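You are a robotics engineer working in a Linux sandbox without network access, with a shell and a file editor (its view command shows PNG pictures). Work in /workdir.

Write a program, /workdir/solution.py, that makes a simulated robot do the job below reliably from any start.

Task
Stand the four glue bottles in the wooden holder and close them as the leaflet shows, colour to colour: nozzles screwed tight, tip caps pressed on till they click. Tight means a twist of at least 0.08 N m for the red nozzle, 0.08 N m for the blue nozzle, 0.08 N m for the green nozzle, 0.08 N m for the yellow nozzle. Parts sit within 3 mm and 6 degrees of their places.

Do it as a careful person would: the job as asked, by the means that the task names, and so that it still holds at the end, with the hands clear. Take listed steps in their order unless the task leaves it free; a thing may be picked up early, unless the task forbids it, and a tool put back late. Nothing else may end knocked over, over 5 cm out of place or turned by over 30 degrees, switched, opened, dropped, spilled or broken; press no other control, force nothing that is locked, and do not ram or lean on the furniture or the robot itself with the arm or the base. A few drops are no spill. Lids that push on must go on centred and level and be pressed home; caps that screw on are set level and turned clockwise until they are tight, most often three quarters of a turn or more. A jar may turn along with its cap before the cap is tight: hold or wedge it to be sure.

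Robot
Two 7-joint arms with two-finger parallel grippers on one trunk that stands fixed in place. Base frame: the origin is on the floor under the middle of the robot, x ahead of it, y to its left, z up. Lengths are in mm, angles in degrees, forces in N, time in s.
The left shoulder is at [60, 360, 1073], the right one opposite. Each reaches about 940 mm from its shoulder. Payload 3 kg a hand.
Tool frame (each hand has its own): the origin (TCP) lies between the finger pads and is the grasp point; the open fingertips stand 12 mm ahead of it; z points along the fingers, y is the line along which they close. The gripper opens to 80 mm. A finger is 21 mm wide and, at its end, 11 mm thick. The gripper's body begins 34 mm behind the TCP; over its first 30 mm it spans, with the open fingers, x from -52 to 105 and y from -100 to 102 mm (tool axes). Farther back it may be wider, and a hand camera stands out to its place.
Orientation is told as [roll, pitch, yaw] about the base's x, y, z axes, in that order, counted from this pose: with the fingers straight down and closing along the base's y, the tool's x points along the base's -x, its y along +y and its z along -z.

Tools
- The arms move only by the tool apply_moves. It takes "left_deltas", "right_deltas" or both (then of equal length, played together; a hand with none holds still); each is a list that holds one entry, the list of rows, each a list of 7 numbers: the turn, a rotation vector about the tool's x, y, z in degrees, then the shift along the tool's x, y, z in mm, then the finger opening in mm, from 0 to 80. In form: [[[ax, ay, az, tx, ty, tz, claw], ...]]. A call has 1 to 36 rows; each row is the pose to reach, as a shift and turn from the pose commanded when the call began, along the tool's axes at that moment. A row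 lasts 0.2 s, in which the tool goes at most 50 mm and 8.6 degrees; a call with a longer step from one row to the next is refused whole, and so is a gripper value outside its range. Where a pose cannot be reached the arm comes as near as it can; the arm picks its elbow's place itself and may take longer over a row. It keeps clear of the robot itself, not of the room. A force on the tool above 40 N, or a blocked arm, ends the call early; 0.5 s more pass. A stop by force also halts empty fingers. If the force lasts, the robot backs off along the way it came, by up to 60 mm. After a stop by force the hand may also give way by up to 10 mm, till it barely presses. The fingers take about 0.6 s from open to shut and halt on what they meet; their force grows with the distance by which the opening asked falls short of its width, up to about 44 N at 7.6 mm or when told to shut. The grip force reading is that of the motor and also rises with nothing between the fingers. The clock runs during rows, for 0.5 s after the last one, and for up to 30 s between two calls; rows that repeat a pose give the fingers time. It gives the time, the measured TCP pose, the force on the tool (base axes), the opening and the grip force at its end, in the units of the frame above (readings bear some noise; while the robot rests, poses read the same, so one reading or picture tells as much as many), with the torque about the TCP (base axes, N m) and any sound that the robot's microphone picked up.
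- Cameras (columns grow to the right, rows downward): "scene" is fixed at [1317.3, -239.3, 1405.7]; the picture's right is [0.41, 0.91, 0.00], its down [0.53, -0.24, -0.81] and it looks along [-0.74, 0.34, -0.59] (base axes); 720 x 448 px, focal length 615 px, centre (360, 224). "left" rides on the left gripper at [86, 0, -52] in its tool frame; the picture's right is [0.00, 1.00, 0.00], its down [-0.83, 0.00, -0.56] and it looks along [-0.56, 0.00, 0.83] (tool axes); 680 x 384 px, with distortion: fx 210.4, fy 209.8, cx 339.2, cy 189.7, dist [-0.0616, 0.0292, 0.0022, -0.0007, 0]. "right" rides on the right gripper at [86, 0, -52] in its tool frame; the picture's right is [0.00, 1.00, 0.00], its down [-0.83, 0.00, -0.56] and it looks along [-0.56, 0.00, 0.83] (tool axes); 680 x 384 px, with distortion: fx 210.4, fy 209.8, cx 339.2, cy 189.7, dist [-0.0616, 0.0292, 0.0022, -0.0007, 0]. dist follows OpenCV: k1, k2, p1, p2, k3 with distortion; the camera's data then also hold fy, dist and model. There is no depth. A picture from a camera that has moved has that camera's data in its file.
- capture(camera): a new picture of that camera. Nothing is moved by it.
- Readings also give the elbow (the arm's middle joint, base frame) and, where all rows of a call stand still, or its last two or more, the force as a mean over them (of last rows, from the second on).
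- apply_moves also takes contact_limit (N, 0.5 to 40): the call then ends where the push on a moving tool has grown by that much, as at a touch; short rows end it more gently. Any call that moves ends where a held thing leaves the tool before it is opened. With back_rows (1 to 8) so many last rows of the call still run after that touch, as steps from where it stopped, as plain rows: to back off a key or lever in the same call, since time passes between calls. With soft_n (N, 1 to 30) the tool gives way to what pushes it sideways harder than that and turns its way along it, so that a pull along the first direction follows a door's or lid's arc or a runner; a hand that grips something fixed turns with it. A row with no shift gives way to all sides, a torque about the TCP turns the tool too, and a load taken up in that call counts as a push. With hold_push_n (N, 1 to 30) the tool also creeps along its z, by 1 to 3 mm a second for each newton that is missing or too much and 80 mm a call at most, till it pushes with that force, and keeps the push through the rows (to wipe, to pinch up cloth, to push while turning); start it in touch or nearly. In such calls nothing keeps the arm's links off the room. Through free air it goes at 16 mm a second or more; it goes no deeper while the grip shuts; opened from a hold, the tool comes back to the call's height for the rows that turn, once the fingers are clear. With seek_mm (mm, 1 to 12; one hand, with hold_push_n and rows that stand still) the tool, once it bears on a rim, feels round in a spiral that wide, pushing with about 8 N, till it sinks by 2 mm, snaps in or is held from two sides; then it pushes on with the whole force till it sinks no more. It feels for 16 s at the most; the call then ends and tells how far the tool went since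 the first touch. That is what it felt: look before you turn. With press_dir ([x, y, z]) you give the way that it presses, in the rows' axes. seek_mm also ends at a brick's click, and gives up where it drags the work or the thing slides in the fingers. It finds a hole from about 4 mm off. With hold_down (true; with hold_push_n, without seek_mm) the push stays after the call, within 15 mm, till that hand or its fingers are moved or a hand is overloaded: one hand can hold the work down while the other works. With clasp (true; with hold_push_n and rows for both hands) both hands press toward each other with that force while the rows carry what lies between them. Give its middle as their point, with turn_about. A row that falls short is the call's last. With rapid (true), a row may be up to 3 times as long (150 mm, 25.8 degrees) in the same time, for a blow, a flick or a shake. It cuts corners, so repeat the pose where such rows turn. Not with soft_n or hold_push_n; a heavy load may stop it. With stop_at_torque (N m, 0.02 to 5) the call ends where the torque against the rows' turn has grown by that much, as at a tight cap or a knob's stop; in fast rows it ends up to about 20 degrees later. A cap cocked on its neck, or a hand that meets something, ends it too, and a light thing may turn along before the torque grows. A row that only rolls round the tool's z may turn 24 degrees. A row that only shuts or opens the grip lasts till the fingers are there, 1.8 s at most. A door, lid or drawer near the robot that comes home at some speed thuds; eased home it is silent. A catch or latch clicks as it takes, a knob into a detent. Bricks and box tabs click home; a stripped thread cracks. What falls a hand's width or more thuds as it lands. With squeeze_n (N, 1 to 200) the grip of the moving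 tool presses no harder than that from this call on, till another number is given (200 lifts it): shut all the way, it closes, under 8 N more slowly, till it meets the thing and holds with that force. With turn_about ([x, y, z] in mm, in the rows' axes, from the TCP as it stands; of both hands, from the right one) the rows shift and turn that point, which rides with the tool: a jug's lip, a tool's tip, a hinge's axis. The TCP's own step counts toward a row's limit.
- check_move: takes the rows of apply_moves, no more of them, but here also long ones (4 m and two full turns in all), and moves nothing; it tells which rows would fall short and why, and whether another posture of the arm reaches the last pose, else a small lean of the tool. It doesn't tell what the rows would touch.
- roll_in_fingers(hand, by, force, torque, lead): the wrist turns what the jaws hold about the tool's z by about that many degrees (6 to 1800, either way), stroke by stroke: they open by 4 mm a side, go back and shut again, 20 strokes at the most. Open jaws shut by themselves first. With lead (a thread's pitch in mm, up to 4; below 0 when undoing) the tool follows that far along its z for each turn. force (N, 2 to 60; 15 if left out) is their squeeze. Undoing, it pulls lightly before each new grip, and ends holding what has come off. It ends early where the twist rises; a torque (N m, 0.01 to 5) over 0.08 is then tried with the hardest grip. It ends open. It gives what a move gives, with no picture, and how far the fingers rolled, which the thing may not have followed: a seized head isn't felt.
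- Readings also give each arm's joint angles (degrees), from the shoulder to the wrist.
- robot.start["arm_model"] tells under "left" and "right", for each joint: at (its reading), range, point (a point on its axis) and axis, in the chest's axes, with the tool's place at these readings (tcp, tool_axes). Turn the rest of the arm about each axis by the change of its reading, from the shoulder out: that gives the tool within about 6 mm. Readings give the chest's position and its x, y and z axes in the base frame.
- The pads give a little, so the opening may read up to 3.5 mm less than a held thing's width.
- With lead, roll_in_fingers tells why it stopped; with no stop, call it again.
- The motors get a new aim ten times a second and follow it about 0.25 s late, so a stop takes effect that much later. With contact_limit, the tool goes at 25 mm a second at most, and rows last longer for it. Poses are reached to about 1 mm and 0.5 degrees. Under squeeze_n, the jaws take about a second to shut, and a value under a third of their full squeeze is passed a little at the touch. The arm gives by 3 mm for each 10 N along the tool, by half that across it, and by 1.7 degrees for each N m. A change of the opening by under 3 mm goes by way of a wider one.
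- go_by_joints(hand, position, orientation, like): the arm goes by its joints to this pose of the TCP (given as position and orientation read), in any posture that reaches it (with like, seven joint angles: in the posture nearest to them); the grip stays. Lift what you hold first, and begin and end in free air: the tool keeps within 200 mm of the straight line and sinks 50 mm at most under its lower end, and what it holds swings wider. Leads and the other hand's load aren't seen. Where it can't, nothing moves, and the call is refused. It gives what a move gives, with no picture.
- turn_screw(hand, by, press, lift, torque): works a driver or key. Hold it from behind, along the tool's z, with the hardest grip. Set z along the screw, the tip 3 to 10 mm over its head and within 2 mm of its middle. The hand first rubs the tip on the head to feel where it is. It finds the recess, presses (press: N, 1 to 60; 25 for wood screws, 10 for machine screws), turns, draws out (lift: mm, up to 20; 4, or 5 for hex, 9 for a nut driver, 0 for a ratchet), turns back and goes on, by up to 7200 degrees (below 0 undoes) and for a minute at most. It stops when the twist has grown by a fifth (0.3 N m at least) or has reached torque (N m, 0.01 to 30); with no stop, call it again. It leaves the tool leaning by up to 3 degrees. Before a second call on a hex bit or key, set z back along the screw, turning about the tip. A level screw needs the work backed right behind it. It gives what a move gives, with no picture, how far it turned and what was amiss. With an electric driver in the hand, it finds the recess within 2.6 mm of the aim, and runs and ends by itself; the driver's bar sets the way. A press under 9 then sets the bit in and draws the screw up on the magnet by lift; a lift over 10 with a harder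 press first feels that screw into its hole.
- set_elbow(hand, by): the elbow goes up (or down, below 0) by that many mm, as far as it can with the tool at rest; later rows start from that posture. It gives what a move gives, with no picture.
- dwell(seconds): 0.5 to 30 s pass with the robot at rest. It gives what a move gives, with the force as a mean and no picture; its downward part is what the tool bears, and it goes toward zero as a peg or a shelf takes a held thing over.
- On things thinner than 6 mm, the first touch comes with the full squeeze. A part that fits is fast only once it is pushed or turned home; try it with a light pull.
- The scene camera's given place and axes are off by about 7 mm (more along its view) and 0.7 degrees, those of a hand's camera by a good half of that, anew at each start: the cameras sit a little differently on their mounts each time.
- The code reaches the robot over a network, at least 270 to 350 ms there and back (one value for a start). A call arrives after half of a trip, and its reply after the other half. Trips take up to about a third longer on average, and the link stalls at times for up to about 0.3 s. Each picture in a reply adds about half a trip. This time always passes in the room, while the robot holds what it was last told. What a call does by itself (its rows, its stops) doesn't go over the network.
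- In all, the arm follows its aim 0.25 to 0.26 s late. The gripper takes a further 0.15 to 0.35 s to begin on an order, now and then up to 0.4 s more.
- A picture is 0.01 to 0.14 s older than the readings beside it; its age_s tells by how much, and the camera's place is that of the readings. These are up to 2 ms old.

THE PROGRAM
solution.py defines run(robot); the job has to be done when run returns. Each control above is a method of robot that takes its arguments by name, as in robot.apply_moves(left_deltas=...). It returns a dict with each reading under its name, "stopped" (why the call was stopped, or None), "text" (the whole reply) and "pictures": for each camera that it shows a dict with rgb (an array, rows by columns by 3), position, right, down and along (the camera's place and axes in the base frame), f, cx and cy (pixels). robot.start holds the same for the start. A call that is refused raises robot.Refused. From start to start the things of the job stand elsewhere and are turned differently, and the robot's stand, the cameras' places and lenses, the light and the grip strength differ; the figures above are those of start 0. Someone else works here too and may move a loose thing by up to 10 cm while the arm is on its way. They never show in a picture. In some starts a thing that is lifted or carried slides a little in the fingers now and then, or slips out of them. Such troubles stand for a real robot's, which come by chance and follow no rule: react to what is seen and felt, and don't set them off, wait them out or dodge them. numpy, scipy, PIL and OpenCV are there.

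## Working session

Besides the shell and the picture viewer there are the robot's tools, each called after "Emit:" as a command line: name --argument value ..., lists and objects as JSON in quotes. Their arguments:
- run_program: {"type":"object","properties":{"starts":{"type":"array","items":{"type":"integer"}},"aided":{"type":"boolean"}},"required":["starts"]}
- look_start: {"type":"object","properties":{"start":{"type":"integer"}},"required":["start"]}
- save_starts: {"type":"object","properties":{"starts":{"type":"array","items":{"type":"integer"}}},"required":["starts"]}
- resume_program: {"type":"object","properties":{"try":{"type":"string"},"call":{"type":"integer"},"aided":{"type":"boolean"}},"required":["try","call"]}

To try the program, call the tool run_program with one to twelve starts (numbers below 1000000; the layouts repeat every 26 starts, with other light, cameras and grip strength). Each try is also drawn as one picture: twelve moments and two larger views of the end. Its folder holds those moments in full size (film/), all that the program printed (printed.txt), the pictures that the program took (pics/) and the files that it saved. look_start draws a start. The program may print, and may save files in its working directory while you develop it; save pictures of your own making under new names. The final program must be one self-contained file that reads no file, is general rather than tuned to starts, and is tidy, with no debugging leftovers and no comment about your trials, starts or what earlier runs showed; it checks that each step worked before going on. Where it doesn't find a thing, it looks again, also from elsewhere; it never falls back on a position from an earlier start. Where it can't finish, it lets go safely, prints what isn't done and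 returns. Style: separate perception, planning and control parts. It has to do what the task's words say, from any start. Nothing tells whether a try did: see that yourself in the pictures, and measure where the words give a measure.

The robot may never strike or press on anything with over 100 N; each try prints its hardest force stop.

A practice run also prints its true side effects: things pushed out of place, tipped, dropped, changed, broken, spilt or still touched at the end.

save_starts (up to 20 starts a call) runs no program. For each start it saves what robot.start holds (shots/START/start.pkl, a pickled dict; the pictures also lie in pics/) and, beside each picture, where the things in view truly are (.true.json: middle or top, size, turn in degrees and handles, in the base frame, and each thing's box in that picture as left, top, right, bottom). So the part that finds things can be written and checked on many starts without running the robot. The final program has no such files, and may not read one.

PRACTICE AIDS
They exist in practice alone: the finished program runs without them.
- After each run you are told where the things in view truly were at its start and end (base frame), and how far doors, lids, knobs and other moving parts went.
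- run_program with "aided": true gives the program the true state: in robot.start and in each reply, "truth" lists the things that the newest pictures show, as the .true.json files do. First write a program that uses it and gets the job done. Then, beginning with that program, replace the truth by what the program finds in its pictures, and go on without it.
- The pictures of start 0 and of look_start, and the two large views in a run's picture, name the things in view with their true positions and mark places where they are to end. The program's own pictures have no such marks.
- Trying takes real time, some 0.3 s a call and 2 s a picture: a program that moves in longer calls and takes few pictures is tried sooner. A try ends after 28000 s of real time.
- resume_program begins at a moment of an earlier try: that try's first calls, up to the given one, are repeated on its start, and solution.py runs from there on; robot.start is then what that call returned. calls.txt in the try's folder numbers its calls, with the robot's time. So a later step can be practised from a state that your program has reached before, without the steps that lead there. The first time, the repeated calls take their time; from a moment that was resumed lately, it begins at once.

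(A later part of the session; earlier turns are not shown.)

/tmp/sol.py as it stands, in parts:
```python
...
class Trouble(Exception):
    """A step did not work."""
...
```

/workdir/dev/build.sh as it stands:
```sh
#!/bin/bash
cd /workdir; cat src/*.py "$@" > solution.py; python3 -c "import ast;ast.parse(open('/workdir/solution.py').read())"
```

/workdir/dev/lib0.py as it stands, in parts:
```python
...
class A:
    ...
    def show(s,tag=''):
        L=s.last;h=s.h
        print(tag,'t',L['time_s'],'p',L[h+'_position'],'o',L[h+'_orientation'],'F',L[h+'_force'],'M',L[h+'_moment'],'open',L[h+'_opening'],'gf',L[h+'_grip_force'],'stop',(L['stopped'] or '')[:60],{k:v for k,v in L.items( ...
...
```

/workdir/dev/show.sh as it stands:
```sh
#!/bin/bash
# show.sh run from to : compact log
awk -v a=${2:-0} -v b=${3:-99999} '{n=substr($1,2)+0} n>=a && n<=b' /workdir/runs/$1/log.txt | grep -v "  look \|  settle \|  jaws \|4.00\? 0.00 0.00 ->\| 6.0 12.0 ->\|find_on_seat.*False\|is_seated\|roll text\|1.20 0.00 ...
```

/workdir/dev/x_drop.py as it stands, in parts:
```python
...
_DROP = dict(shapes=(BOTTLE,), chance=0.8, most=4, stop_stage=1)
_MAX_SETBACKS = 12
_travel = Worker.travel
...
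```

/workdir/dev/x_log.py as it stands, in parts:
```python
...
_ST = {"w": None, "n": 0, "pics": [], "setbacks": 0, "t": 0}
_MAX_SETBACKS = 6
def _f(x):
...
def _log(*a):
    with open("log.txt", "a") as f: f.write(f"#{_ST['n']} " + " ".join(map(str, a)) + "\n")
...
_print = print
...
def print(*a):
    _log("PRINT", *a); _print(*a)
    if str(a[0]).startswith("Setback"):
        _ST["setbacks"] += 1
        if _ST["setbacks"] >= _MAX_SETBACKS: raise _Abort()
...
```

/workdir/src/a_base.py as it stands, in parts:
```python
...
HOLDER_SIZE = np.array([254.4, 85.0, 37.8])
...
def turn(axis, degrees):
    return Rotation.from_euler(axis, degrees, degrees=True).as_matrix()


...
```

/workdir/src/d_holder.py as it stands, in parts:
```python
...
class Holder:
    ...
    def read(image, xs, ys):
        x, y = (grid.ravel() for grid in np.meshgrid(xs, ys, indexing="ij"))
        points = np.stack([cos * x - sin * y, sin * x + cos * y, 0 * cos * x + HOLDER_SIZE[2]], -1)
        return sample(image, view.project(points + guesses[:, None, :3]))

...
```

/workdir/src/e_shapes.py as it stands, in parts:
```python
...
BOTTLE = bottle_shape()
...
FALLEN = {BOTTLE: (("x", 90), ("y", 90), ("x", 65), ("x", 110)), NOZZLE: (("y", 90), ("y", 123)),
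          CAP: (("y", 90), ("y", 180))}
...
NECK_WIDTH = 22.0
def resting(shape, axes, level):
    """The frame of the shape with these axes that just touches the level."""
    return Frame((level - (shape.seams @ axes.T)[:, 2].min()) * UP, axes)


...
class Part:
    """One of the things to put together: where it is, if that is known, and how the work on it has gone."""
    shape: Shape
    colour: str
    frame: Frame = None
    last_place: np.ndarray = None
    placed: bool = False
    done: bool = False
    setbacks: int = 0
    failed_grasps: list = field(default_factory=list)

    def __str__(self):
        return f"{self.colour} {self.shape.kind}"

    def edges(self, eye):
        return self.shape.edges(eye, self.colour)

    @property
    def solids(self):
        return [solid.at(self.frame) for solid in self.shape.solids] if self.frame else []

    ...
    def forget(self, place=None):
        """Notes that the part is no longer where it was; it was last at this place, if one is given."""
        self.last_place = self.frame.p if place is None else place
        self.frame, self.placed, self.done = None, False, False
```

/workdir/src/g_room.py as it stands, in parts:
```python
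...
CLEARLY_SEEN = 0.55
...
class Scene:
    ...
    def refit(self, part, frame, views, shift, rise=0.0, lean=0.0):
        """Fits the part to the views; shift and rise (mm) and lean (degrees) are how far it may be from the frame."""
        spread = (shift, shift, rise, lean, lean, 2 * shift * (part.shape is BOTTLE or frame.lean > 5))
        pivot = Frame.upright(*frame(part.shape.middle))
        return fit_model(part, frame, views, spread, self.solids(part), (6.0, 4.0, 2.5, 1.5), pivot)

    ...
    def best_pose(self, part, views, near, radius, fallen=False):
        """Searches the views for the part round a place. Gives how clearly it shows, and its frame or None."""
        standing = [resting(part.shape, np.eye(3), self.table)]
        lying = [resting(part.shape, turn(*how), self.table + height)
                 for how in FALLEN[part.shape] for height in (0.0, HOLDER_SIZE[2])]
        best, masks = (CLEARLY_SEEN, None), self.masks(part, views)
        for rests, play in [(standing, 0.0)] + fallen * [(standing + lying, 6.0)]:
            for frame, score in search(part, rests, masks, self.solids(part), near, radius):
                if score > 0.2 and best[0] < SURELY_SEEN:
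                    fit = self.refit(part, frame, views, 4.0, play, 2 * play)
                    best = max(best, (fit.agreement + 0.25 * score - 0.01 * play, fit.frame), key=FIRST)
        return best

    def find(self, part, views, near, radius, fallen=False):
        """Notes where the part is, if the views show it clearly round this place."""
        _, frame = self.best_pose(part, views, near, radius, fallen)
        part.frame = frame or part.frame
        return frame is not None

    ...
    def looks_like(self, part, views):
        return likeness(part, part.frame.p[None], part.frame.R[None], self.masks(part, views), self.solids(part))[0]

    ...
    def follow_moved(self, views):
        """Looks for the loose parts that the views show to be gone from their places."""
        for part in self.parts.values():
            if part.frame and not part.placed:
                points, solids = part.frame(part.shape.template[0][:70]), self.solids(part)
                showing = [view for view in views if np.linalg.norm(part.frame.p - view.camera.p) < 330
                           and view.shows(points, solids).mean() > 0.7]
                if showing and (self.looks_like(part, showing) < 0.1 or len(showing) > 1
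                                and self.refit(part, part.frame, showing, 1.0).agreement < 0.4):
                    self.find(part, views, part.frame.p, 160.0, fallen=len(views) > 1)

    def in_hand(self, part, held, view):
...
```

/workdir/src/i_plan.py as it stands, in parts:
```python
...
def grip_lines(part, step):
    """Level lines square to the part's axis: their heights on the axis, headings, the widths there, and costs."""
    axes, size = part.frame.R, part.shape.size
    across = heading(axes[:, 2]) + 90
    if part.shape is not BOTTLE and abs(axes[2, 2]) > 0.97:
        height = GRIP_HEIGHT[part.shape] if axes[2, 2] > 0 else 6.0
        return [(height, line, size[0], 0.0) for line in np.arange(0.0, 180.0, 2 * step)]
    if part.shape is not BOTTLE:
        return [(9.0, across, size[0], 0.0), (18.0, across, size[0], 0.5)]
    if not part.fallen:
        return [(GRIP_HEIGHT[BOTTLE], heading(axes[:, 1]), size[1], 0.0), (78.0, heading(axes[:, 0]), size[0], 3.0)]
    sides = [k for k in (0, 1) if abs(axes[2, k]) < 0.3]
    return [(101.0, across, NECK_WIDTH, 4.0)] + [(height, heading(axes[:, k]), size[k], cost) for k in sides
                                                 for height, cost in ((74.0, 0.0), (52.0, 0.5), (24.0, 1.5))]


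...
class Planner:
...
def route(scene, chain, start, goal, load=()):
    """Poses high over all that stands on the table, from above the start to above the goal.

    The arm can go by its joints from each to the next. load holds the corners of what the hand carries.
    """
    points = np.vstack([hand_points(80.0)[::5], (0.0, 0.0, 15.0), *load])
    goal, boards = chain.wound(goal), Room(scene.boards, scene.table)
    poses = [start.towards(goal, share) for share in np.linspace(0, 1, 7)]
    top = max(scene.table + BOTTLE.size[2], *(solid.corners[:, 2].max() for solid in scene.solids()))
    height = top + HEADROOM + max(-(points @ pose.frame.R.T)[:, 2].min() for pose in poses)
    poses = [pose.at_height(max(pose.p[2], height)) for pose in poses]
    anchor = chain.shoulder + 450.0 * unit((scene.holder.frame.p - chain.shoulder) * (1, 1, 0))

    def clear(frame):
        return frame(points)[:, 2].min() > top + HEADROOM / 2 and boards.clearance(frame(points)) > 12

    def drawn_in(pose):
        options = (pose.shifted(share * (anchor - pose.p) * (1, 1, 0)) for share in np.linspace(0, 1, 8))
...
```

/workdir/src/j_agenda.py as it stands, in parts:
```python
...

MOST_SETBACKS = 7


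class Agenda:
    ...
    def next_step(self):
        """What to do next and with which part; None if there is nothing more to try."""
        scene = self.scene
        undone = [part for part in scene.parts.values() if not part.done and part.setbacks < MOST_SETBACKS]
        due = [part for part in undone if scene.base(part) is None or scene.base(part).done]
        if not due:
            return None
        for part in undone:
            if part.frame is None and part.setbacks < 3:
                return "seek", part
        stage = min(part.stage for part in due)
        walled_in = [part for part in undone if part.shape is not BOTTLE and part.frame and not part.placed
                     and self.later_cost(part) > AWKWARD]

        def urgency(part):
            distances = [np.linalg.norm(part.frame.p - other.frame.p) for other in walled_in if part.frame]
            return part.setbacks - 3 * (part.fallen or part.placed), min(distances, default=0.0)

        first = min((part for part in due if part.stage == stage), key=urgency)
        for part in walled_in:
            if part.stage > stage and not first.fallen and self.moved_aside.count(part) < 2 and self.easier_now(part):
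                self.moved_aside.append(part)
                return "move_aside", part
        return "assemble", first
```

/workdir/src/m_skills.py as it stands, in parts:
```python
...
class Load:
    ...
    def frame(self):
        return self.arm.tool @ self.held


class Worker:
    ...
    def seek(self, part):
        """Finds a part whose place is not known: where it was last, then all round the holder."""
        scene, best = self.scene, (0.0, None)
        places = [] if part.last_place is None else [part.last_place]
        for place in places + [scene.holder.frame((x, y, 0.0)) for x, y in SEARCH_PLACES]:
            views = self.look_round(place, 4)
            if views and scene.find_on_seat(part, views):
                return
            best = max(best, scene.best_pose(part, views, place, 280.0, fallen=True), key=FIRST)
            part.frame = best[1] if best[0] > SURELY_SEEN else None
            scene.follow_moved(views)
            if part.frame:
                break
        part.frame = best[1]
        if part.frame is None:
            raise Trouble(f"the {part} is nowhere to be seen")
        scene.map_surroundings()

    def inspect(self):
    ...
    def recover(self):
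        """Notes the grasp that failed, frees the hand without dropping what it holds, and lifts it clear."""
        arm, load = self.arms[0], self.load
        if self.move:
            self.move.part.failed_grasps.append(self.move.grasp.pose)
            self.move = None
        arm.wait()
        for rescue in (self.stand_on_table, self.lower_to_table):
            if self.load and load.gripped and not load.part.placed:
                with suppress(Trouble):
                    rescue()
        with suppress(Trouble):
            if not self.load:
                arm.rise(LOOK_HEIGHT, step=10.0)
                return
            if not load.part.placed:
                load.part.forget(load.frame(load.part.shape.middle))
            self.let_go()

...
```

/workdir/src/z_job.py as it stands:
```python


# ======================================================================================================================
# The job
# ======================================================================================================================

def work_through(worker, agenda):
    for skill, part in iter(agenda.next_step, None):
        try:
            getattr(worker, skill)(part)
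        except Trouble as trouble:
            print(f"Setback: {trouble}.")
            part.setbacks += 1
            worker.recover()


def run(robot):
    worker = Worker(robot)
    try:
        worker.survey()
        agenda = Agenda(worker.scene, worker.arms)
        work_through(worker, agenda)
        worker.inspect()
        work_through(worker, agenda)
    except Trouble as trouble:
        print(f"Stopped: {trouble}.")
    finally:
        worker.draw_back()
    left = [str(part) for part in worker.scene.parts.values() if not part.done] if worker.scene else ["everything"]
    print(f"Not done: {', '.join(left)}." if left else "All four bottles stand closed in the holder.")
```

View /workdir/runs/024_start7/film.png

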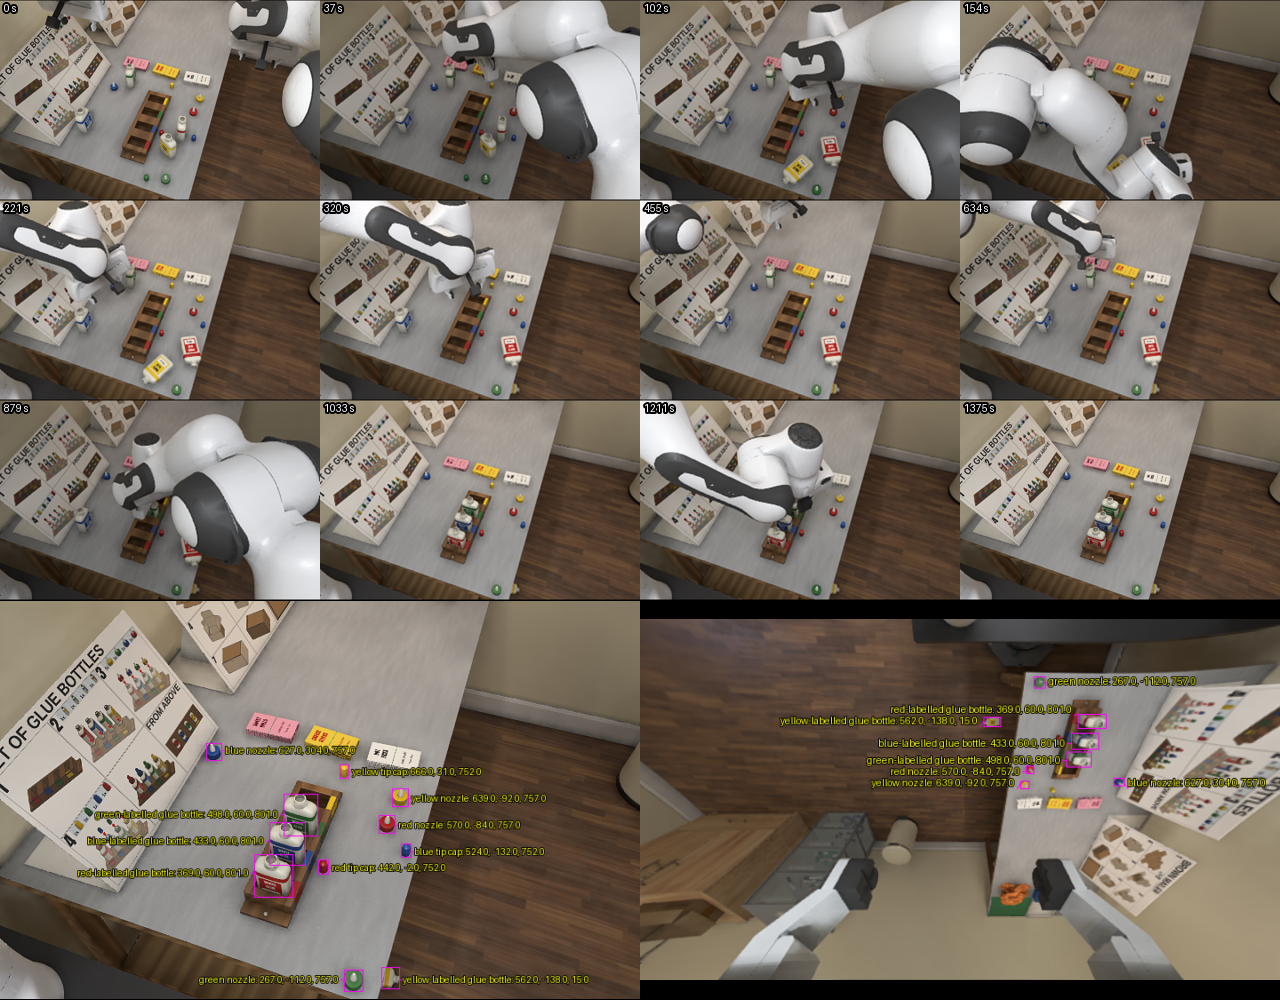

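```bash
cd /workdir; cat > dev/brief.sh <<'E'
#!/bin/bash
/workdir/dev/show.sh "$1" ${2:-27} ${3:-99999} ${4:-170} | grep -v "1.00 -> fit\|refit\| find \|> recover\|> set_on\|-> (0.55,None).*t90 *$"
E
chmod +x dev/brief.sh; dev/brief.sh 024_start13 | head -150
```

```text
#29 > grip right red bottle GH[579.7 180.2 825.9]y-244t0.0w30 t=71.4
#31 lower 825.9 3.0 5.0 -> False | [580.3 180.5 825.5] F[-0.8 0.7 0.6] op45.0 gf0.0 
#37 in_hand red bottle F[-0.1 0. 85.6]y-180l179.9 -> F[ 0.2 0.6 85.6]y-180l179.6 world F[467.9 59.9 794. ]y90l0.5 TRUE 468 60 794 y90 t0 
#37 measure_seat red bottle -> F[468.6 60. 747.9]y90l0.0 
#43 lower 826.5 1.5 5.0 -> True | [469.8 60.1 833.6] F[-0.5 -0.4 0.7] op29.0 gf27.6 row 26 
#46 > assemble blue bottle t=105.3
#46 next_move False -> M 0.9 right GH[471.1 222. 825.9]y-199t0.0w30 seat F[532.9 59.8 747.9]y90l0.0 
#50 > grip right blue bottle GH[471. 221.8 825.9]y-198t0.0w30 t=111.8
#52 lower 825.9 3.0 5.0 -> False | [470.1 221.4 824.7] F[ 0.4 0.8 -0.2] op45.5 gf0.1 
#55 DROP blue bottle 0 F[470.2 220.6 871.1]y162l0.0
#56 !! apply_moves t 124.7 thud None
#57 PRINT Setback: dropped on purpose.
#60 > seek blue bottle t=131.6
#69 best_pose blue bottle [470.2 220.5 924.5] 280.0 -> (1.01,F[461.9 224.2 754.5]y-12l90.0) TRUE 451 173 740 y168 t90 [2.9s]
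#69 > assemble blue bottle t=151.4
#69 next_move False -> M 2.2 right GH[456.8 200.7 754.5]y78t0.0w57 seat F[525.4 254.8 739.9]y0l90.0 [8.0s]
#73 > grip right blue bottle GH[456.9 201.2 754.5]y78t0.0w57 t=171.6
#75 lower 754.5 3.0 5.0 -> False | [456.8 200.8 754.7] F[-0.6 -0.3 -0.5] op72.5 gf0.0 
#77 > put_down t=181.3
#81 in_hand blue bottle F[-24.4 0. 0.3]y-90l90.1 -> F[-23.1 0. 5.8]y-90l105.7 world F[525. 253.1 763.5]y-0l74.6 TRUE 525 202 749 y180 t75 
#81 PRINT Setback: the blue bottle cannot be set down as it is held.
#83 > put_down t=190.6
#83 > lower_to_table t=190.6
#88 lower 751.9 2.0 5.0 -> True | [457.9 -36.7 759.9] F[-0.1 -0.4 0.6] op56.8 gf26.2 row 25 
#90 > seek blue bottle t=214.4
#99 best_pose blue bottle [457.8 -65.3 768.6] 280.0 -> (1.00,F[457.6 -9.3 755.9]y-0l90.3) TRUE 457 -62 740 y-180 t90 [2.9s]
#99 best_pose yellow nozzle [468.7 148. 739.9] 160.0 True -> (0.99,F[513.8 163.7 739.9]y22l0.0) TRUE 513 163 740 y154 t0 
#99 > assemble blue bottle t=232.6
#99 next_move False -> None [7.2s]
#99 PRINT Setback: there is no way to grasp the blue bottle.
#101 > assemble green bottle t=249.0
#101 next_move False -> M 0.2 right GH[767.3 -44.9 825.9]y-255t0.0w30 seat F[596.9 59.8 747.9]y90l0.0 
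#104 > grip right green bottle GH[767. -44.6 825.9]y-255t0.0w30 t=255.3
#106 lower 825.9 3.0 5.0 -> False | [766.8 -44.9 825.9] F[ 1. -0.3 -0.5] op44.9 gf0.1 
#109 DROP green bottle 0 F[767. -46. 864.4]y105l0.0
#110 !! apply_moves t 267.6 thud None
#111 PRINT Setback: dropped on purpose.
#114 > seek green bottle t=275.8
#123 best_pose green bottle [767.2 -46.1 917.6] 280.0 -> (0.68,F[767.6 -46.2 739.9]y105l0.0) TRUE 768 -46 740 y-74 t0 [2.4s]
#132 best_pose green bottle [564.9 59.8 739.9] 280.0 -> (0.96,F[768.2 -46. 739.9]y106l0.0) TRUE 768 -46 740 y-74 t0 
#132 > assemble yellow bottle t=318.7
#132 next_move False -> M 0.3 left GH[570.8 -83.2 825.9]y22t0.0w30 seat F[660.9 59.8 747.9]y90l0.0 
#135 > grip left yellow bottle GH[570.8 -83.3 825.9]y22t0.0w30 t=325.7
#138 lower 825.9 3.0 5.0 -> False | [571.5 -82.6 826.3] F[-0.2 -0.7 -0.5] op45.0 gf0.0 
#142 DROP yellow bottle 1 F[641.2 29.7 898.8]y-66l0.2
#143 !! apply_moves t 343.1 thud None
#144 PRINT Setback: dropped on purpose.
#147 > seek yellow bottle t=350.4
#156 best_pose yellow bottle [640.8 29.4 952.5] 280.0 -> (0.55,None) TRUE 641 29 778 y-66 t0 [2.8s]
#164 best_pose yellow bottle [564.9 59.8 739.9] 280.0 -> (0.55,None) TRUE 641 29 778 y-66 t0 [2.7s]
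#172 best_pose yellow bottle [434.9 -50.2 739.9] 280.0 -> (0.55,None) TRUE 641 29 778 y-66 t0 [2.8s]
#180 best_pose yellow bottle [694.9 -50.2 739.9] 280.0 -> (0.55,None) TRUE 641 29 778 y-66 t0 [2.8s]
#188 best_pose yellow bottle [694.9 189.8 739.9] 280.0 -> (0.55,None) TRUE 641 29 778 y-66 t0 [3.1s]
#196 best_pose yellow bottle [434.9 189.8 739.9] 280.0 -> (0.55,None) TRUE 641 29 778 y-66 t0 [2.0s]
#204 best_pose yellow bottle [894.9 -20.2 739.9] 280.0 -> (0.55,None) TRUE 641 29 778 y-66 t0 [2.8s]
#212 best_pose yellow bottle [894.9 179.8 739.9] 280.0 -> (0.55,None) TRUE 641 29 778 y-66 t0 [2.6s]
#212 PRINT Setback: the yellow bottle is nowhere to be seen.
#214 > seek yellow bottle t=521.2
#222 best_pose yellow bottle [640.8 29.4 952.5] 280.0 -> (0.55,None) TRUE 641 29 778 y-66 t0 [3.0s]
#230 best_pose yellow bottle [564.9 59.8 739.9] 280.0 -> (0.55,None) TRUE 641 29 778 y-66 t0 [2.1s]
#238 best_pose yellow bottle [434.9 -50.2 739.9] 280.0 -> (0.55,None) TRUE 641 29 778 y-66 t0 [2.6s]
#246 best_pose yellow bottle [694.9 -50.2 739.9] 280.0 -> (0.55,None) TRUE 641 29 778 y-66 t0 [2.9s]
#254 best_pose yellow bottle [694.9 189.8 739.9] 280.0 -> (0.55,None) TRUE 641 29 778 y-66 t0 [3.0s]
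#262 best_pose yellow bottle [434.9 189.8 739.9] 280.0 -> (0.55,None) TRUE 641 29 778 y-66 t0 [2.9s]
#270 best_pose yellow bottle [894.9 -20.2 739.9] 280.0 -> (0.55,None) TRUE 641 29 778 y-66 t0 [2.6s]
#278 best_pose yellow bottle [894.9 179.8 739.9] 280.0 -> (0.55,None) TRUE 641 29 778 y-66 t0 [2.9s]
#278 PRINT Setback: the yellow bottle is nowhere to be seen.
#280 > assemble green bottle t=692.0
#280 next_move False -> M 1.3 left GH[768.2 -46. 825.9]y-74t-15.0w30 seat F[596.9 59.8 747.9]y90l0.0 
#283 > grip left green bottle GH[767.8 -46.3 825.9]y-74t-15.0w30 t=697.8
#285 lower 825.9 3.0 5.0 -> False | [767.5 -45.8 826.8] F[ 0.2 0.3 -0.6] op45.3 gf0.1 
#291 in_hand green bottle F[22.1 0. 84. ]y0l164.9 -> F[22.6 0. 84.5]y0l164.7 world F[596. 60.3 792.2]y90l0.2 TRUE 596 60 793 y-90 t0 
#291 measure_seat green bottle -> F[597.1 60.9 747.9]y90l0.0 
#295 lower 828.3 1.5 5.0 -> True | [596.8 61.1 869.4] F[ 0. -0.6 -1.3] op29.2 gf26.9 row 3 
#298 in_hand green bottle F[22.6 0. 84.5]y0l164.7 -> F[22.6 -0. 84.5]y0l164.7 world F[598.5 60.9 794.7]y90l0.2 TRUE 599 61 795 y-90 t0 
#298 measure_seat green bottle -> F[596.9 60.3 747.9]y90l0.0 
#304 lower 828.3 1.5 5.0 -> True | [597.4 60. 856.4] F[0.1 0.9 0.1] op29.2 gf27.3 row 13 
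#307 in_hand green bottle F[22.6 -0. 84.5]y0l164.7 -> F[22.6 -0. 84.5]y0l164.7 world F[596.9 59.8 793.7]y90l0.1 TRUE 597 60 794 y-90 t0 
#307 measure_seat green bottle -> F[596.8 60.3 747.9]y90l0.0 
#310 lower 828.3 1.5 5.0 -> True | [596.4 61.7 855.1] F[ 0.7 -1.2 -1.1] op29.2 gf26.6 row 13 
#313 in_hand green bottle F[22.6 -0. 84.5]y0l164.7 -> F[22.5 -0. 84.5]y0l164.8 world F[596.9 59.3 792.9]y90l0.1 TRUE 597 59 793 y-90 t0 
#313 measure_seat green bottle -> F[596.8 60.3 747.9]y90l0.0 
#319 lower 828.4 1.5 5.0 -> True | [597.6 61.5 855.5] F[-1.6 0.4 -1. ] op29.2 gf27.0 row 11 
#322 in_hand green bottle F[22.5 -0. 84.5]y0l164.8 -> F[22.5 -0.1 84.5]y0l164.7 world F[598.4 58.9 792.8]y90l0.1 TRUE 598 59 793 y-90 t0 
#322 measure_seat green bottle -> F[597. 60.1 747.9]y90l0.0 
#328 lower 828.4 1.5 5.0 -> True | [596.6 61.6 855. ] F[-0.1 -0.3 -0.8] op29.2 gf27.3 row 13 
#331 in_hand green bottle F[22.5 -0.1 84.5]y0l164.7 -> F[22.5 -0.1 84.5]y0l164.8 world F[596.5 56.8 792.4]y90l0.3 TRUE 597 57 793 y-90 t0 
#331 measure_seat green bottle -> F[597.1 60.2 747.9]y90l0.0 
#337 lower 828.4 1.5 5.0 -> True | [597.8 57.9 862.9] F[-0.5 1.4 -1. ] op29.2 gf26.8 row 7 
#340 in_hand green bottle F[22.5 -0.1 84.5]y0l164.8 -> F[22.5 -0. 84.5]y0l164.7 world F[596.1 59.2 794. ]y90l0.1 TRUE 596 59 794 y-90 t0 
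#340 measure_seat green bottle -> F[596.9 60.4 747.9]y90l0.0 
#346 lower 828.4 1.5 5.0 -> True | [596.2 61.9 854.2] F[-0.4 -0.8 -0.4] op29.2 gf26.8 row 12 
#347 PRINT Setback: the green bottle does not go onto its seat.
#349 > put_down t=807.5
#352 > lower_to_table t=814.2
#355 lower 751.9 2.0 5.0 -> True | [490.1 -74.4 855.6] F[ 1.6 0.2 -0.3] op29.4 gf26.7 row 28 
#357 > seek green bottle t=833.9
#367 best_pose green bottle [489.6 -74.5 821.8] 280.0 -> (0.97,F[541.9 -37.6 756. ]y90l90.7) TRUE 595 -38 740 y90 t90 [2.0s]
#367 > assemble green bottle t=856.3
#367 next_move False -> M 7.4 right GH[642.9 -37.9 755.5]y-0t7.5w22 seat F[488.9 -73.7 739.9]y90l0.0 [1.1s]
#369 !! apply_moves t 863.9 None row 3 (right hand): the force on the tool passed its limit at 40 N (the readings are from after the stop); 
#369 PRINT Setback: the right hand did not arrive (row 3 (right hand): the force on the tool passed its limit at 40 N (the readings are from after the stop); ).
#371 > assemble green bottle t=868.4
#371 next_move False -> M 12.4 right GH[642.9 -37.9 755.5]y-0t7.5w22 seat F[488.9 -73.7 739.9]y90l0.0 [1.0s]
#373 !! apply_moves t 871.8 None row 3 (right hand): the force on the tool passed its limit at 40 N (the readings are from after the stop); 
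#373 PRINT Setback: the right hand did not arrive (row 3 (right hand): the force on the tool passed its limit at 40 N (the readings are from after the stop); ).
#375 > assemble green bottle t=875.1
#375 next_move False -> M 17.4 right GH[642.9 -37.9 755.5]y-0t7.5w22 seat F[488.9 -73.7 739.9]y90l0.0 [1.3s]
#378 !! apply_moves t 880.3 None row 3 (right hand): the force on the tool passed its limit at 40 N (the readings are from after the stop); 
#378 PRINT Setback: the right hand did not arrive (row 3 (right hand): the force on the tool passed its limit at 40 N (the readings are from after the stop); ).
#380 > assemble green bottle t=883.6
#380 next_move False -> M 22.4 right GH[642.9 -37.9 755.5]y-0t7.5w22 seat F[488.9 -73.7 739.9]y90l0.0 
#383 !! apply_moves t 888.1 None row 3 (right hand): the force on the tool passed its limit at 40 N (the readings are from after the stop); 
#383 PRINT Setback: the right hand did not arrive (row 3 (right hand): the force on the tool passed its limit at 40 N (the readings are from after the stop); ).
```

```bash
cd /workdir; grep -l "thud" runs/*/log.txt | tr '\n' ' '; echo; for r in $(grep -l "thud" runs/0{16,17,22,23}*/log.txt); do echo == $r; grep -B6 -A3 -m2 "thud" $r | grep -v "look\|refit" | sed 's/  */ /g' | cut -c1-170; done
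```

```text
runs/024_start10/log.txt runs/024_start11/log.txt runs/024_start12/log.txt runs/024_start13/log.txt runs/024_start2/log.txt runs/024_start3/log.txt runs/024_start5/log.txt runs/024_start6/log.txt runs/024_start7/log.txt runs/024_start9/log.txt 
```

```bash
cd /workdir; for s in 9 12 3; do echo "== $s"; dev/brief.sh 024_start$s | grep -B7 -A6 "PRINT Setback: the\|PRINT Setback: no" | grep -v "measure_seat.*-> F" | head -60; done
```

```text
== 9
#85 DROP green bottle 1 F[608.1 110. 898.2]y108l0.3
#86 !! apply_moves t 199.2 thud None
#87 PRINT Setback: dropped on purpose.
#90 > seek green bottle t=206.4
#99 best_pose green bottle [607.7 110.1 952.3] 280.0 -> (0.79,F[486.2 295.4 768.8]y82l90.4) TRUE 532 266 740 y-33 t90 [2.2s]
#99 > assemble green bottle t=224.0
#99 next_move False -> None [5.7s]
#99 PRINT Setback: there is no way to grasp the green bottle.
#101 > seek green bottle t=236.3
#109 best_pose green bottle [486.2 295.4 768.8] 280.0 -> (0.78,F[487.1 294.8 768.9]y80l90.2) TRUE 532 266 740 y-33 t90 [2.3s]
#109 > assemble green bottle t=252.6
#109 next_move False -> None [5.0s]
#109 PRINT Setback: there is no way to grasp the green bottle.
#111 > assemble yellow bottle t=264.3
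#111 next_move False -> M 0.3 left GH[620.2 259.9 825.7]y-3t0.0w30 seat F[710.8 60. 747.7]y90l0.0 
#114 best_pose yellow nozzle [538. 271.6 739.7] 160.0 False -> (1.13,F[546.3 304.6 739.7]y-4l0.0) TRUE 547 305 740 y-24 t0 
#114 > grip left yellow bottle GH[620.4 263.6 825.7]y-11t0.0w30 t=268.5
#116 lower 825.7 3.0 5.0 -> False | [620.5 264. 825.7] F[-0.6 0.8 0. ] op45.4 gf0.0 
#119 DROP yellow bottle 0 F[620.7 263.8 847.8]y-11l0.1
--
#175 > seek green bottle t=410.1
#184 best_pose green bottle [487.1 294.8 768.9] 280.0 -> (0.78,F[487.5 294.7 768.3]y145l90.3) TRUE 532 266 740 y-33 t90 [2.7s]
#184 next_move False -> M 7.1 left GH[572.6 240.2 767.7]y-33t37.5w22 seat F[646.8 59.9 747.7]y90l0.0 
#187 > grip left green bottle GH[572.2 240.6 767.7]y-33t37.5w22 t=440.9
#189 lower 767.7 3.0 5.0 -> False | [572.1 240.4 767.4] F[ 0.1 -0.4 0.3] op36.6 gf0.0 
#195 in_hand green bottle F[80.6 -0.4 60.9]y-180l127.3 -> F[83.5 -0.1 61.9]y180l126.7 world F[646.8 60.1 791. ]y-90l0.5 TRUE 647 60 791 y90 t0 
#195 measure_seat green bottle -> None 
#195 PRINT Setback: the seat of the green bottle is not as expected.
#197 > put_down t=461.7
#201 in_hand green bottle F[83.5 -0.1 61.9]y180l126.7 -> F[83.5 -0.4 62. ]y-180l126.8 world F[512.3 192.6 755.6]y-180l0.2 TRUE 512 192 756 y0 t1 
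#203 lower 835.8 1.5 5.0 -> True | [512.1 192.3 844. ] F[-0.7 -1.1 0.1] op24.1 gf23.7 row 7 
#206 > assemble green bottle t=477.8
#206 next_move False -> M 2.7 left GH[512.5 192.6 825.7]y180t0.0w30 seat F[646.8 59.9 747.7]y90l0.0 
#210 > grip left green bottle GH[512.3 192.3 825.7]y180t0.0w30 t=486.4
== 12
#139 lower 815.0 1.5 5.0 -> True | [567.1 61. 852.1] F[-0.3 -0.3 -1.2] op29.7 gf24.7 row 6 
#142 in_hand red bottle F[-58.3 1.1 46.1]y-0l128.8 -> F[-58.3 1.4 46. ]y-0l128.7 world F[567.7 60.2 794. ]y90l0.9 TRUE 566 62 792 y90 t3 
#148 lower 814.9 1.5 5.0 -> True | [567.7 59.1 850.3] F[ 1.2 -0.7 -2.3] op29.7 gf25.1 row 6 
#151 in_hand red bottle F[-58.3 1.4 46. ]y-0l128.7 -> F[-58.3 1.6 46. ]y-1l128.7 world F[568.8 58.8 795.5]y90l0.7 TRUE 567 60 793 y89 t3 
#157 lower 814.8 1.5 5.0 -> True | [567.7 63. 851.8] F[-0.2 -0.7 -0.4] op29.7 gf25.3 row 6 
#158 PRINT Setback: the red bottle does not go onto its seat.
#160 > put_down t=325.9
#164 in_hand red bottle F[-58.3 1.6 46. ]y-1l128.7 -> F[-58.5 1.3 46.1]y0l128.7 world F[615.5 172.9 755.5]y89l0.9 TRUE 614 175 754 y90 t3 
#166 lower 806.1 1.5 5.0 -> True | [614.4 173.2 816.4] F[0.5 0.2 1.1] op29.7 gf24.5 row 6 
#169 > assemble blue bottle t=339.6
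#169 next_move False -> M 0.5 left GH[505.5 195.9 825.6]y213t0.0w30 seat F[632.9 59.9 747.6]y90l0.0 
#173 > grip left blue bottle GH[505.5 195.7 825.6]y213t0.0w30 t=345.7
--
#269 lower 827.0 1.5 5.0 -> True | [633.1 60.5 834.1] F[ 0.3 -1.1 -0.7] op29.4 gf26.2 row 26 
#272 > assemble green bottle t=554.8
#272 next_move False -> M 3.5 left GH[685.8 264.4 825.6]y-39t30.0w30 seat F[696.9 59.8 747.6]y90l0.0 
#277 best_pose green bottle [685.3 264. 739.6] 160.0 False -> (0.55,None) TRUE 685 264 740 y-37 t0 
#277 > grip left green bottle GH[685.3 264. 825.6]y-38t30.0w30 t=565.2
#279 lower 825.6 3.0 5.0 -> False | [685.2 264.5 825.9] F[-0.1 0.1 0.2] op45.1 gf0.0 
#282 !! apply_moves t 576.6 None row 6 (left hand): the held thing left the tool; 
#282 PRINT Setback: the left hand did not arrive (row 6 (left hand): the held thing left the tool; ).
#285 > seek green bottle t=581.5
#294 best_pose green bottle [685.5 263.1 952. ] 280.0 -> (1.00,F[746.8 262. 756.8]y35l90.8) TRUE 778 218 740 y-145 t90 [2.9s]
#294 > assemble green bottle t=598.8
#294 next_move False -> M 3.6 left GH[760.6 242.3 756.5]y-55t0.0w57 seat F[467.5 233.9 739.6]y45l90.0 [5.8s]
#297 > grip left green bottle GH[760.3 242.7 756.5]y-55t0.0w57 t=614.5
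#299 lower 756.5 3.0 5.0 -> False | [759.4 243.2 756. ] F[0.2 0.3 0.3] op72.1 gf0.1 
--
#318 > put_down t=658.2
#323 in_hand green bottle F[-51.8 0.1 7.2]y-90l97.3 -> F[-57.9 0. 10. ]y-90l99.3 world F[509. 196.3 750.2]y90l1.8 TRUE 507 196 750 y-90 t0 
#325 lower 790.4 1.5 5.0 -> True | [505.6 195.4 799.5] F[ 0.2 -0.8 0.2] op56.8 gf26.0 row 6 
#327 next_move False -> M 0.8 right GH[505.5 195.9 825.6]y90t0.0w30 seat F[696.9 59.8 747.6]y90l0.0 
#331 > grip right green bottle GH[504.8 195.5 825.6]y90t0.0w30 t=681.4
#334 lower 825.6 3.0 5.0 -> False | [505.2 195.1 825.1] F[-0.8 0.4 0.1] op44.9 gf0.0 
#337 !! apply_moves t 692.9 None row 2 (right hand): the held thing left the tool; 
#337 PRINT Setback: the right hand did not arrive (row 2 (right hand): the held thing left the tool; ).
#340 > assemble yellow bottle t=697.5
#340 next_move False -> M 2.3 left GH[829.6 177. 825.6]y-80t-30.0w30 seat F[760.9 59.6 747.6]y90l0.0 
#345 best_pose yellow bottle [829.6 177. 739.6] 130.0 False -> (0.83,F[837.1 178. 739.6]y89l0.0) TRUE 837 178 740 y89 t0 
#345 next_move False -> M 1.8 left GH[837.1 178. 825.6]y89t7.5w30 seat F[760.9 59.6 747.6]y90l0.0 
#349 > grip left yellow bottle GH[837.2 178.1 825.6]y89t7.5w30 t=716.7
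#351 lower 825.6 3.0 5.0 -> False | [837.6 179.5 824.7] F[ 0. -0.3 0.1] op44.5 gf0.0 
== 3
#162 lower 755.3 3.0 5.0 -> False | [619. 228.9 755.8] F[-0.4 0.4 0.2] op71.8 gf0.1 
#164 > put_down t=382.5
#168 in_hand yellow bottle F[-24. -0.1 -2.6]y-90l82.2 -> F[-23.8 -0.4 -3.6]y-90l81.9 world F[393.9 143.5 772.7]y-180l90.4 TRUE 394 196 756 y-180 t90 
#170 lower 746.3 1.5 5.0 -> True | [393.9 166.6 756. ] F[0.2 0.3 0.2] op56.5 gf24.5 row 6 
#172 next_move False -> M 6.8 right GH[393.7 244. 755.3]y90t7.5w22 seat F[490.3 -74.4 739.7]y90l0.0 [4.3s]
#177 > grip right yellow bottle GH[394.3 243.7 755.3]y90t7.5w22 t=410.5
#179 lower 755.3 3.0 5.0 -> True | [394.8 244.2 771.4] F[ 0.5 -0.6 -0.3] op37.1 gf0.1 row 9 
#179 PRINT Setback: the hand met something over the yellow bottle.
#181 > assemble yellow bottle t=418.2
#181 next_move False -> M 8.7 left GH[394.3 216.7 755. ]y-90t-5.0w57 seat F[490.3 -74.4 739.7]y90l0.0 [4.1s]
#186 > grip left yellow bottle GH[394.4 215.6 755. ]y-90t-5.0w57 t=432.2
#188 lower 755.0 3.0 5.0 -> False | [394.8 215.8 754.7] F[-0.1 0. -0.4] op71.7 gf0.1 
#190 > put_down t=441.8
#194 in_hand yellow bottle F[-73.9 -0.1 6.6]y-90l95.0 -> F[-77. -0.5 8.8]y-90l96.4 world F[490.9 -75.7 752.5]y90l1.3 TRUE 490 -76 754 y90 t2 
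```

```bash
cd /workdir; cp -r src /tmp/src_before_ctx7; python3 - <<'E'
import re
def sub(f,a,b):
    s=open(f).read(); assert s.count(a)==1,(f,a,s.count(a)); open(f,'w').write(s.replace(a,b))
sub('src/e_shapes.py',"""    setbacks: int = 0
""","""    setbacks: int = 0
    vain_searches: int = 0
""")
sub('src/g_room.py',"""        standing = [resting(part.shape, np.eye(3), self.table)]
        lying = [resting(part.shape, turn(*how), self.table + height)
                 for how in FALLEN[part.shape] for height in (0.0, HOLDER_SIZE[2])]
        best, masks = (CLEARLY_SEEN, None), self.masks(part, views)
        for rests, play in [(standing, 0.0)] + fallen * [(standing + lying, 6.0)]:
""","""        anyhow = [resting(part.shape, turn(*how), self.table + height)
                  for how in (("x", 0), *FALLEN[part.shape]) for height in (0.0, HOLDER_SIZE[2])]
        best, masks = (CLEARLY_SEEN, None), self.masks(part, views)
        for rests, play in [(anyhow[:1], 0.0)] + fallen * [(anyhow, 6.0)]:
""")
sub('src/g_room.py',"""        \"\"\"Searches the views for the part round a place. Gives how clearly it shows, and its frame or None.\"\"\"
""","""        \"\"\"Searches the views for the part round a place. Gives how clearly it shows, and its frame or None.

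        It is taken to stand on the table; if it may have fallen, also to lie there or to have landed on the holder.
        \"\"\"
""")
sub('src/g_room.py',"""        \"\"\"Looks for the loose parts that the views show to be gone from their places.\"\"\"
""","""        \"\"\"Looks for the loose parts that the views show to be gone. Those that show nowhere else count as lost.\"\"\"
""")
sub('src/g_room.py',"""                if showing and (self.looks_like(part, showing) < 0.1 or len(showing) > 1
                                and self.refit(part, part.frame, showing, 1.0).agreement < 0.4):
                    self.find(part, views, part.frame.p, 160.0, fallen=len(views) > 1)
""","""                doubtful = len(showing) > 1 or showing and self.looks_like(part, showing) < 0.1
                if (doubtful and self.refit(part, part.frame, showing, 1.0).agreement < 0.4
                        and not self.find(part, views, part.frame.p, 160.0, fallen=len(views) > 1)):
                    part.forget()
""")
sub('src/i_plan.py',"(101.0, across, NECK_WIDTH, 4.0)","(103.5, across, NECK_WIDTH, 4.0)")
sub('src/i_plan.py',"""    top = max(scene.table + BOTTLE.size[2], *(solid.corners[:, 2].max() for solid in scene.solids()))
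""","""    unseen = scene.table + BOTTLE.size[2] + (0.0 if load else HOLDER_SIZE[2])
    top = max(unseen, *(solid.corners[:, 2].max() for solid in scene.solids()))
""")
sub('src/j_agenda.py',"""MOST_SETBACKS = 7
""","""MOST_SETBACKS = 8
MOST_SEARCHES = 3
""")
sub('src/j_agenda.py',"""        undone = [part for part in scene.parts.values() if not part.done and part.setbacks < MOST_SETBACKS]
""","""        undone = [part for part in scene.parts.values()
                  if not part.done and part.setbacks < MOST_SETBACKS and part.vain_searches < MOST_SEARCHES]
""")
sub('src/j_agenda.py',"part.frame is None and part.setbacks < 3","part.frame is None and part.vain_searches < MOST_SEARCHES - 1")
sub('src/m_skills.py',"""        if part.frame is None:
            raise Trouble(f"the {part} is nowhere to be seen")
""","""        if part.frame is None:
            part.vain_searches += 1
            raise Trouble(f"the {part} is nowhere to be seen")
""")
sub('src/m_skills.py',"""        \"\"\"Notes the grasp that failed, frees the hand without dropping what it holds, and lifts it clear.\"\"\"
        arm, load = self.arms[0], self.load
        if self.move:
            self.move.part.failed_grasps.append(self.move.grasp.pose)
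            self.move = None
""","""        \"\"\"Frees the hand without dropping what it holds, and lifts it clear.

        A grasp that failed is noted, and its part will be looked at afresh.
        \"\"\"
        arm, load, move, self.move = self.arms[0], self.load, self.move, None
        if move:
            move.part.failed_grasps.append(move.grasp.pose)
            if move.part.frame and not move.part.placed:
                move.part.forget()
""")
E
grep -n "follow_moved" src/*
```

```text
src/g_room.py:213:    def follow_moved(self, views):
src/m_skills.py:117:            scene.follow_moved(views)
src/m_skills.py:151:            self.scene.follow_moved([view])
```

```bash
cd /workdir; python3 - <<'E'
def sub(f,a,b):
    s=open(f).read(); assert s.count(a)==1,(f,a,s.count(a)); open(f,'w').write(s.replace(a,b))
sub('src/g_room.py',"""                doubtful = len(showing) > 1 or showing and self.looks_like(part, showing) < 0.1
                if (doubtful and self.refit(part, part.frame, showing, 1.0).agreement < 0.4
                        and not self.find(part, views, part.frame.p, 160.0, fallen=len(views) > 1)):
                    part.forget()
""","""                faded = showing and self.looks_like(part, showing) < 0.1
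                if (faded or len(showing) > 1) and self.refit(part, part.frame, showing, 1.0).agreement < 0.4:
                    found = self.find(part, views, part.frame.p, 160.0, fallen=len(views) > 1)
                    if faded and not found:
                        part.forget()
""")
sub('src/g_room.py',"def follow_moved(self, views):","def follow_moved(self, views, measured):")
sub('src/g_room.py',"""        \"\"\"Looks for the loose parts that the views show to be gone. Those that show nowhere else count as lost.\"\"\"
""","""        \"\"\"Looks for the loose parts, besides the one just measured, that the views show to be gone.\"\"\"
""")
sub('src/g_room.py',"            if part.frame and not part.placed:\n                points","            if part.frame and not part.placed and part is not measured:\n                points")
sub('src/m_skills.py',"scene.follow_moved(views)","scene.follow_moved(views, part)")
sub('src/m_skills.py',"self.scene.follow_moved([view])","self.scene.follow_moved([view], part)")
sub('src/z_job.py',"""def work_through(worker, agenda):
    for skill, part in iter(agenda.next_step, None):
        try:
            getattr(worker, skill)(part)
        except Trouble as trouble:
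""","""MOST_STEPS = 120
# A step may also fail in its sums, as with a picture that shows next to nothing.
FAILURES = (Trouble, ValueError, RuntimeError, cv2.error)


def work_through(worker, agenda):
    for skill, part in itertools.islice(iter(agenda.next_step, None), MOST_STEPS):
        try:
            getattr(worker, skill)(part)
        except FAILURES as trouble:
""")
sub('src/z_job.py',"""    except Trouble as trouble:
        print(f"Stopped""","""    except FAILURES as trouble:
        print(f"Stopped""")
sub('dev/x_log.py',"_MAX_SETBACKS = 6","_MAX_SETBACKS = 12")
sub('dev/x_log.py',"""    if str(a[0]).startswith("Setback"):
""","""    if str(a[0]).startswith(("Setback", "Stopped")):
        import sys as _sys
        if not isinstance(_sys.exc_info()[1], Trouble): _log(_tb.format_exc()); _print("NUMERIC FAILURE")
""")
E
dev/build.sh dev/x_log.py
```

```text
(no output)
```

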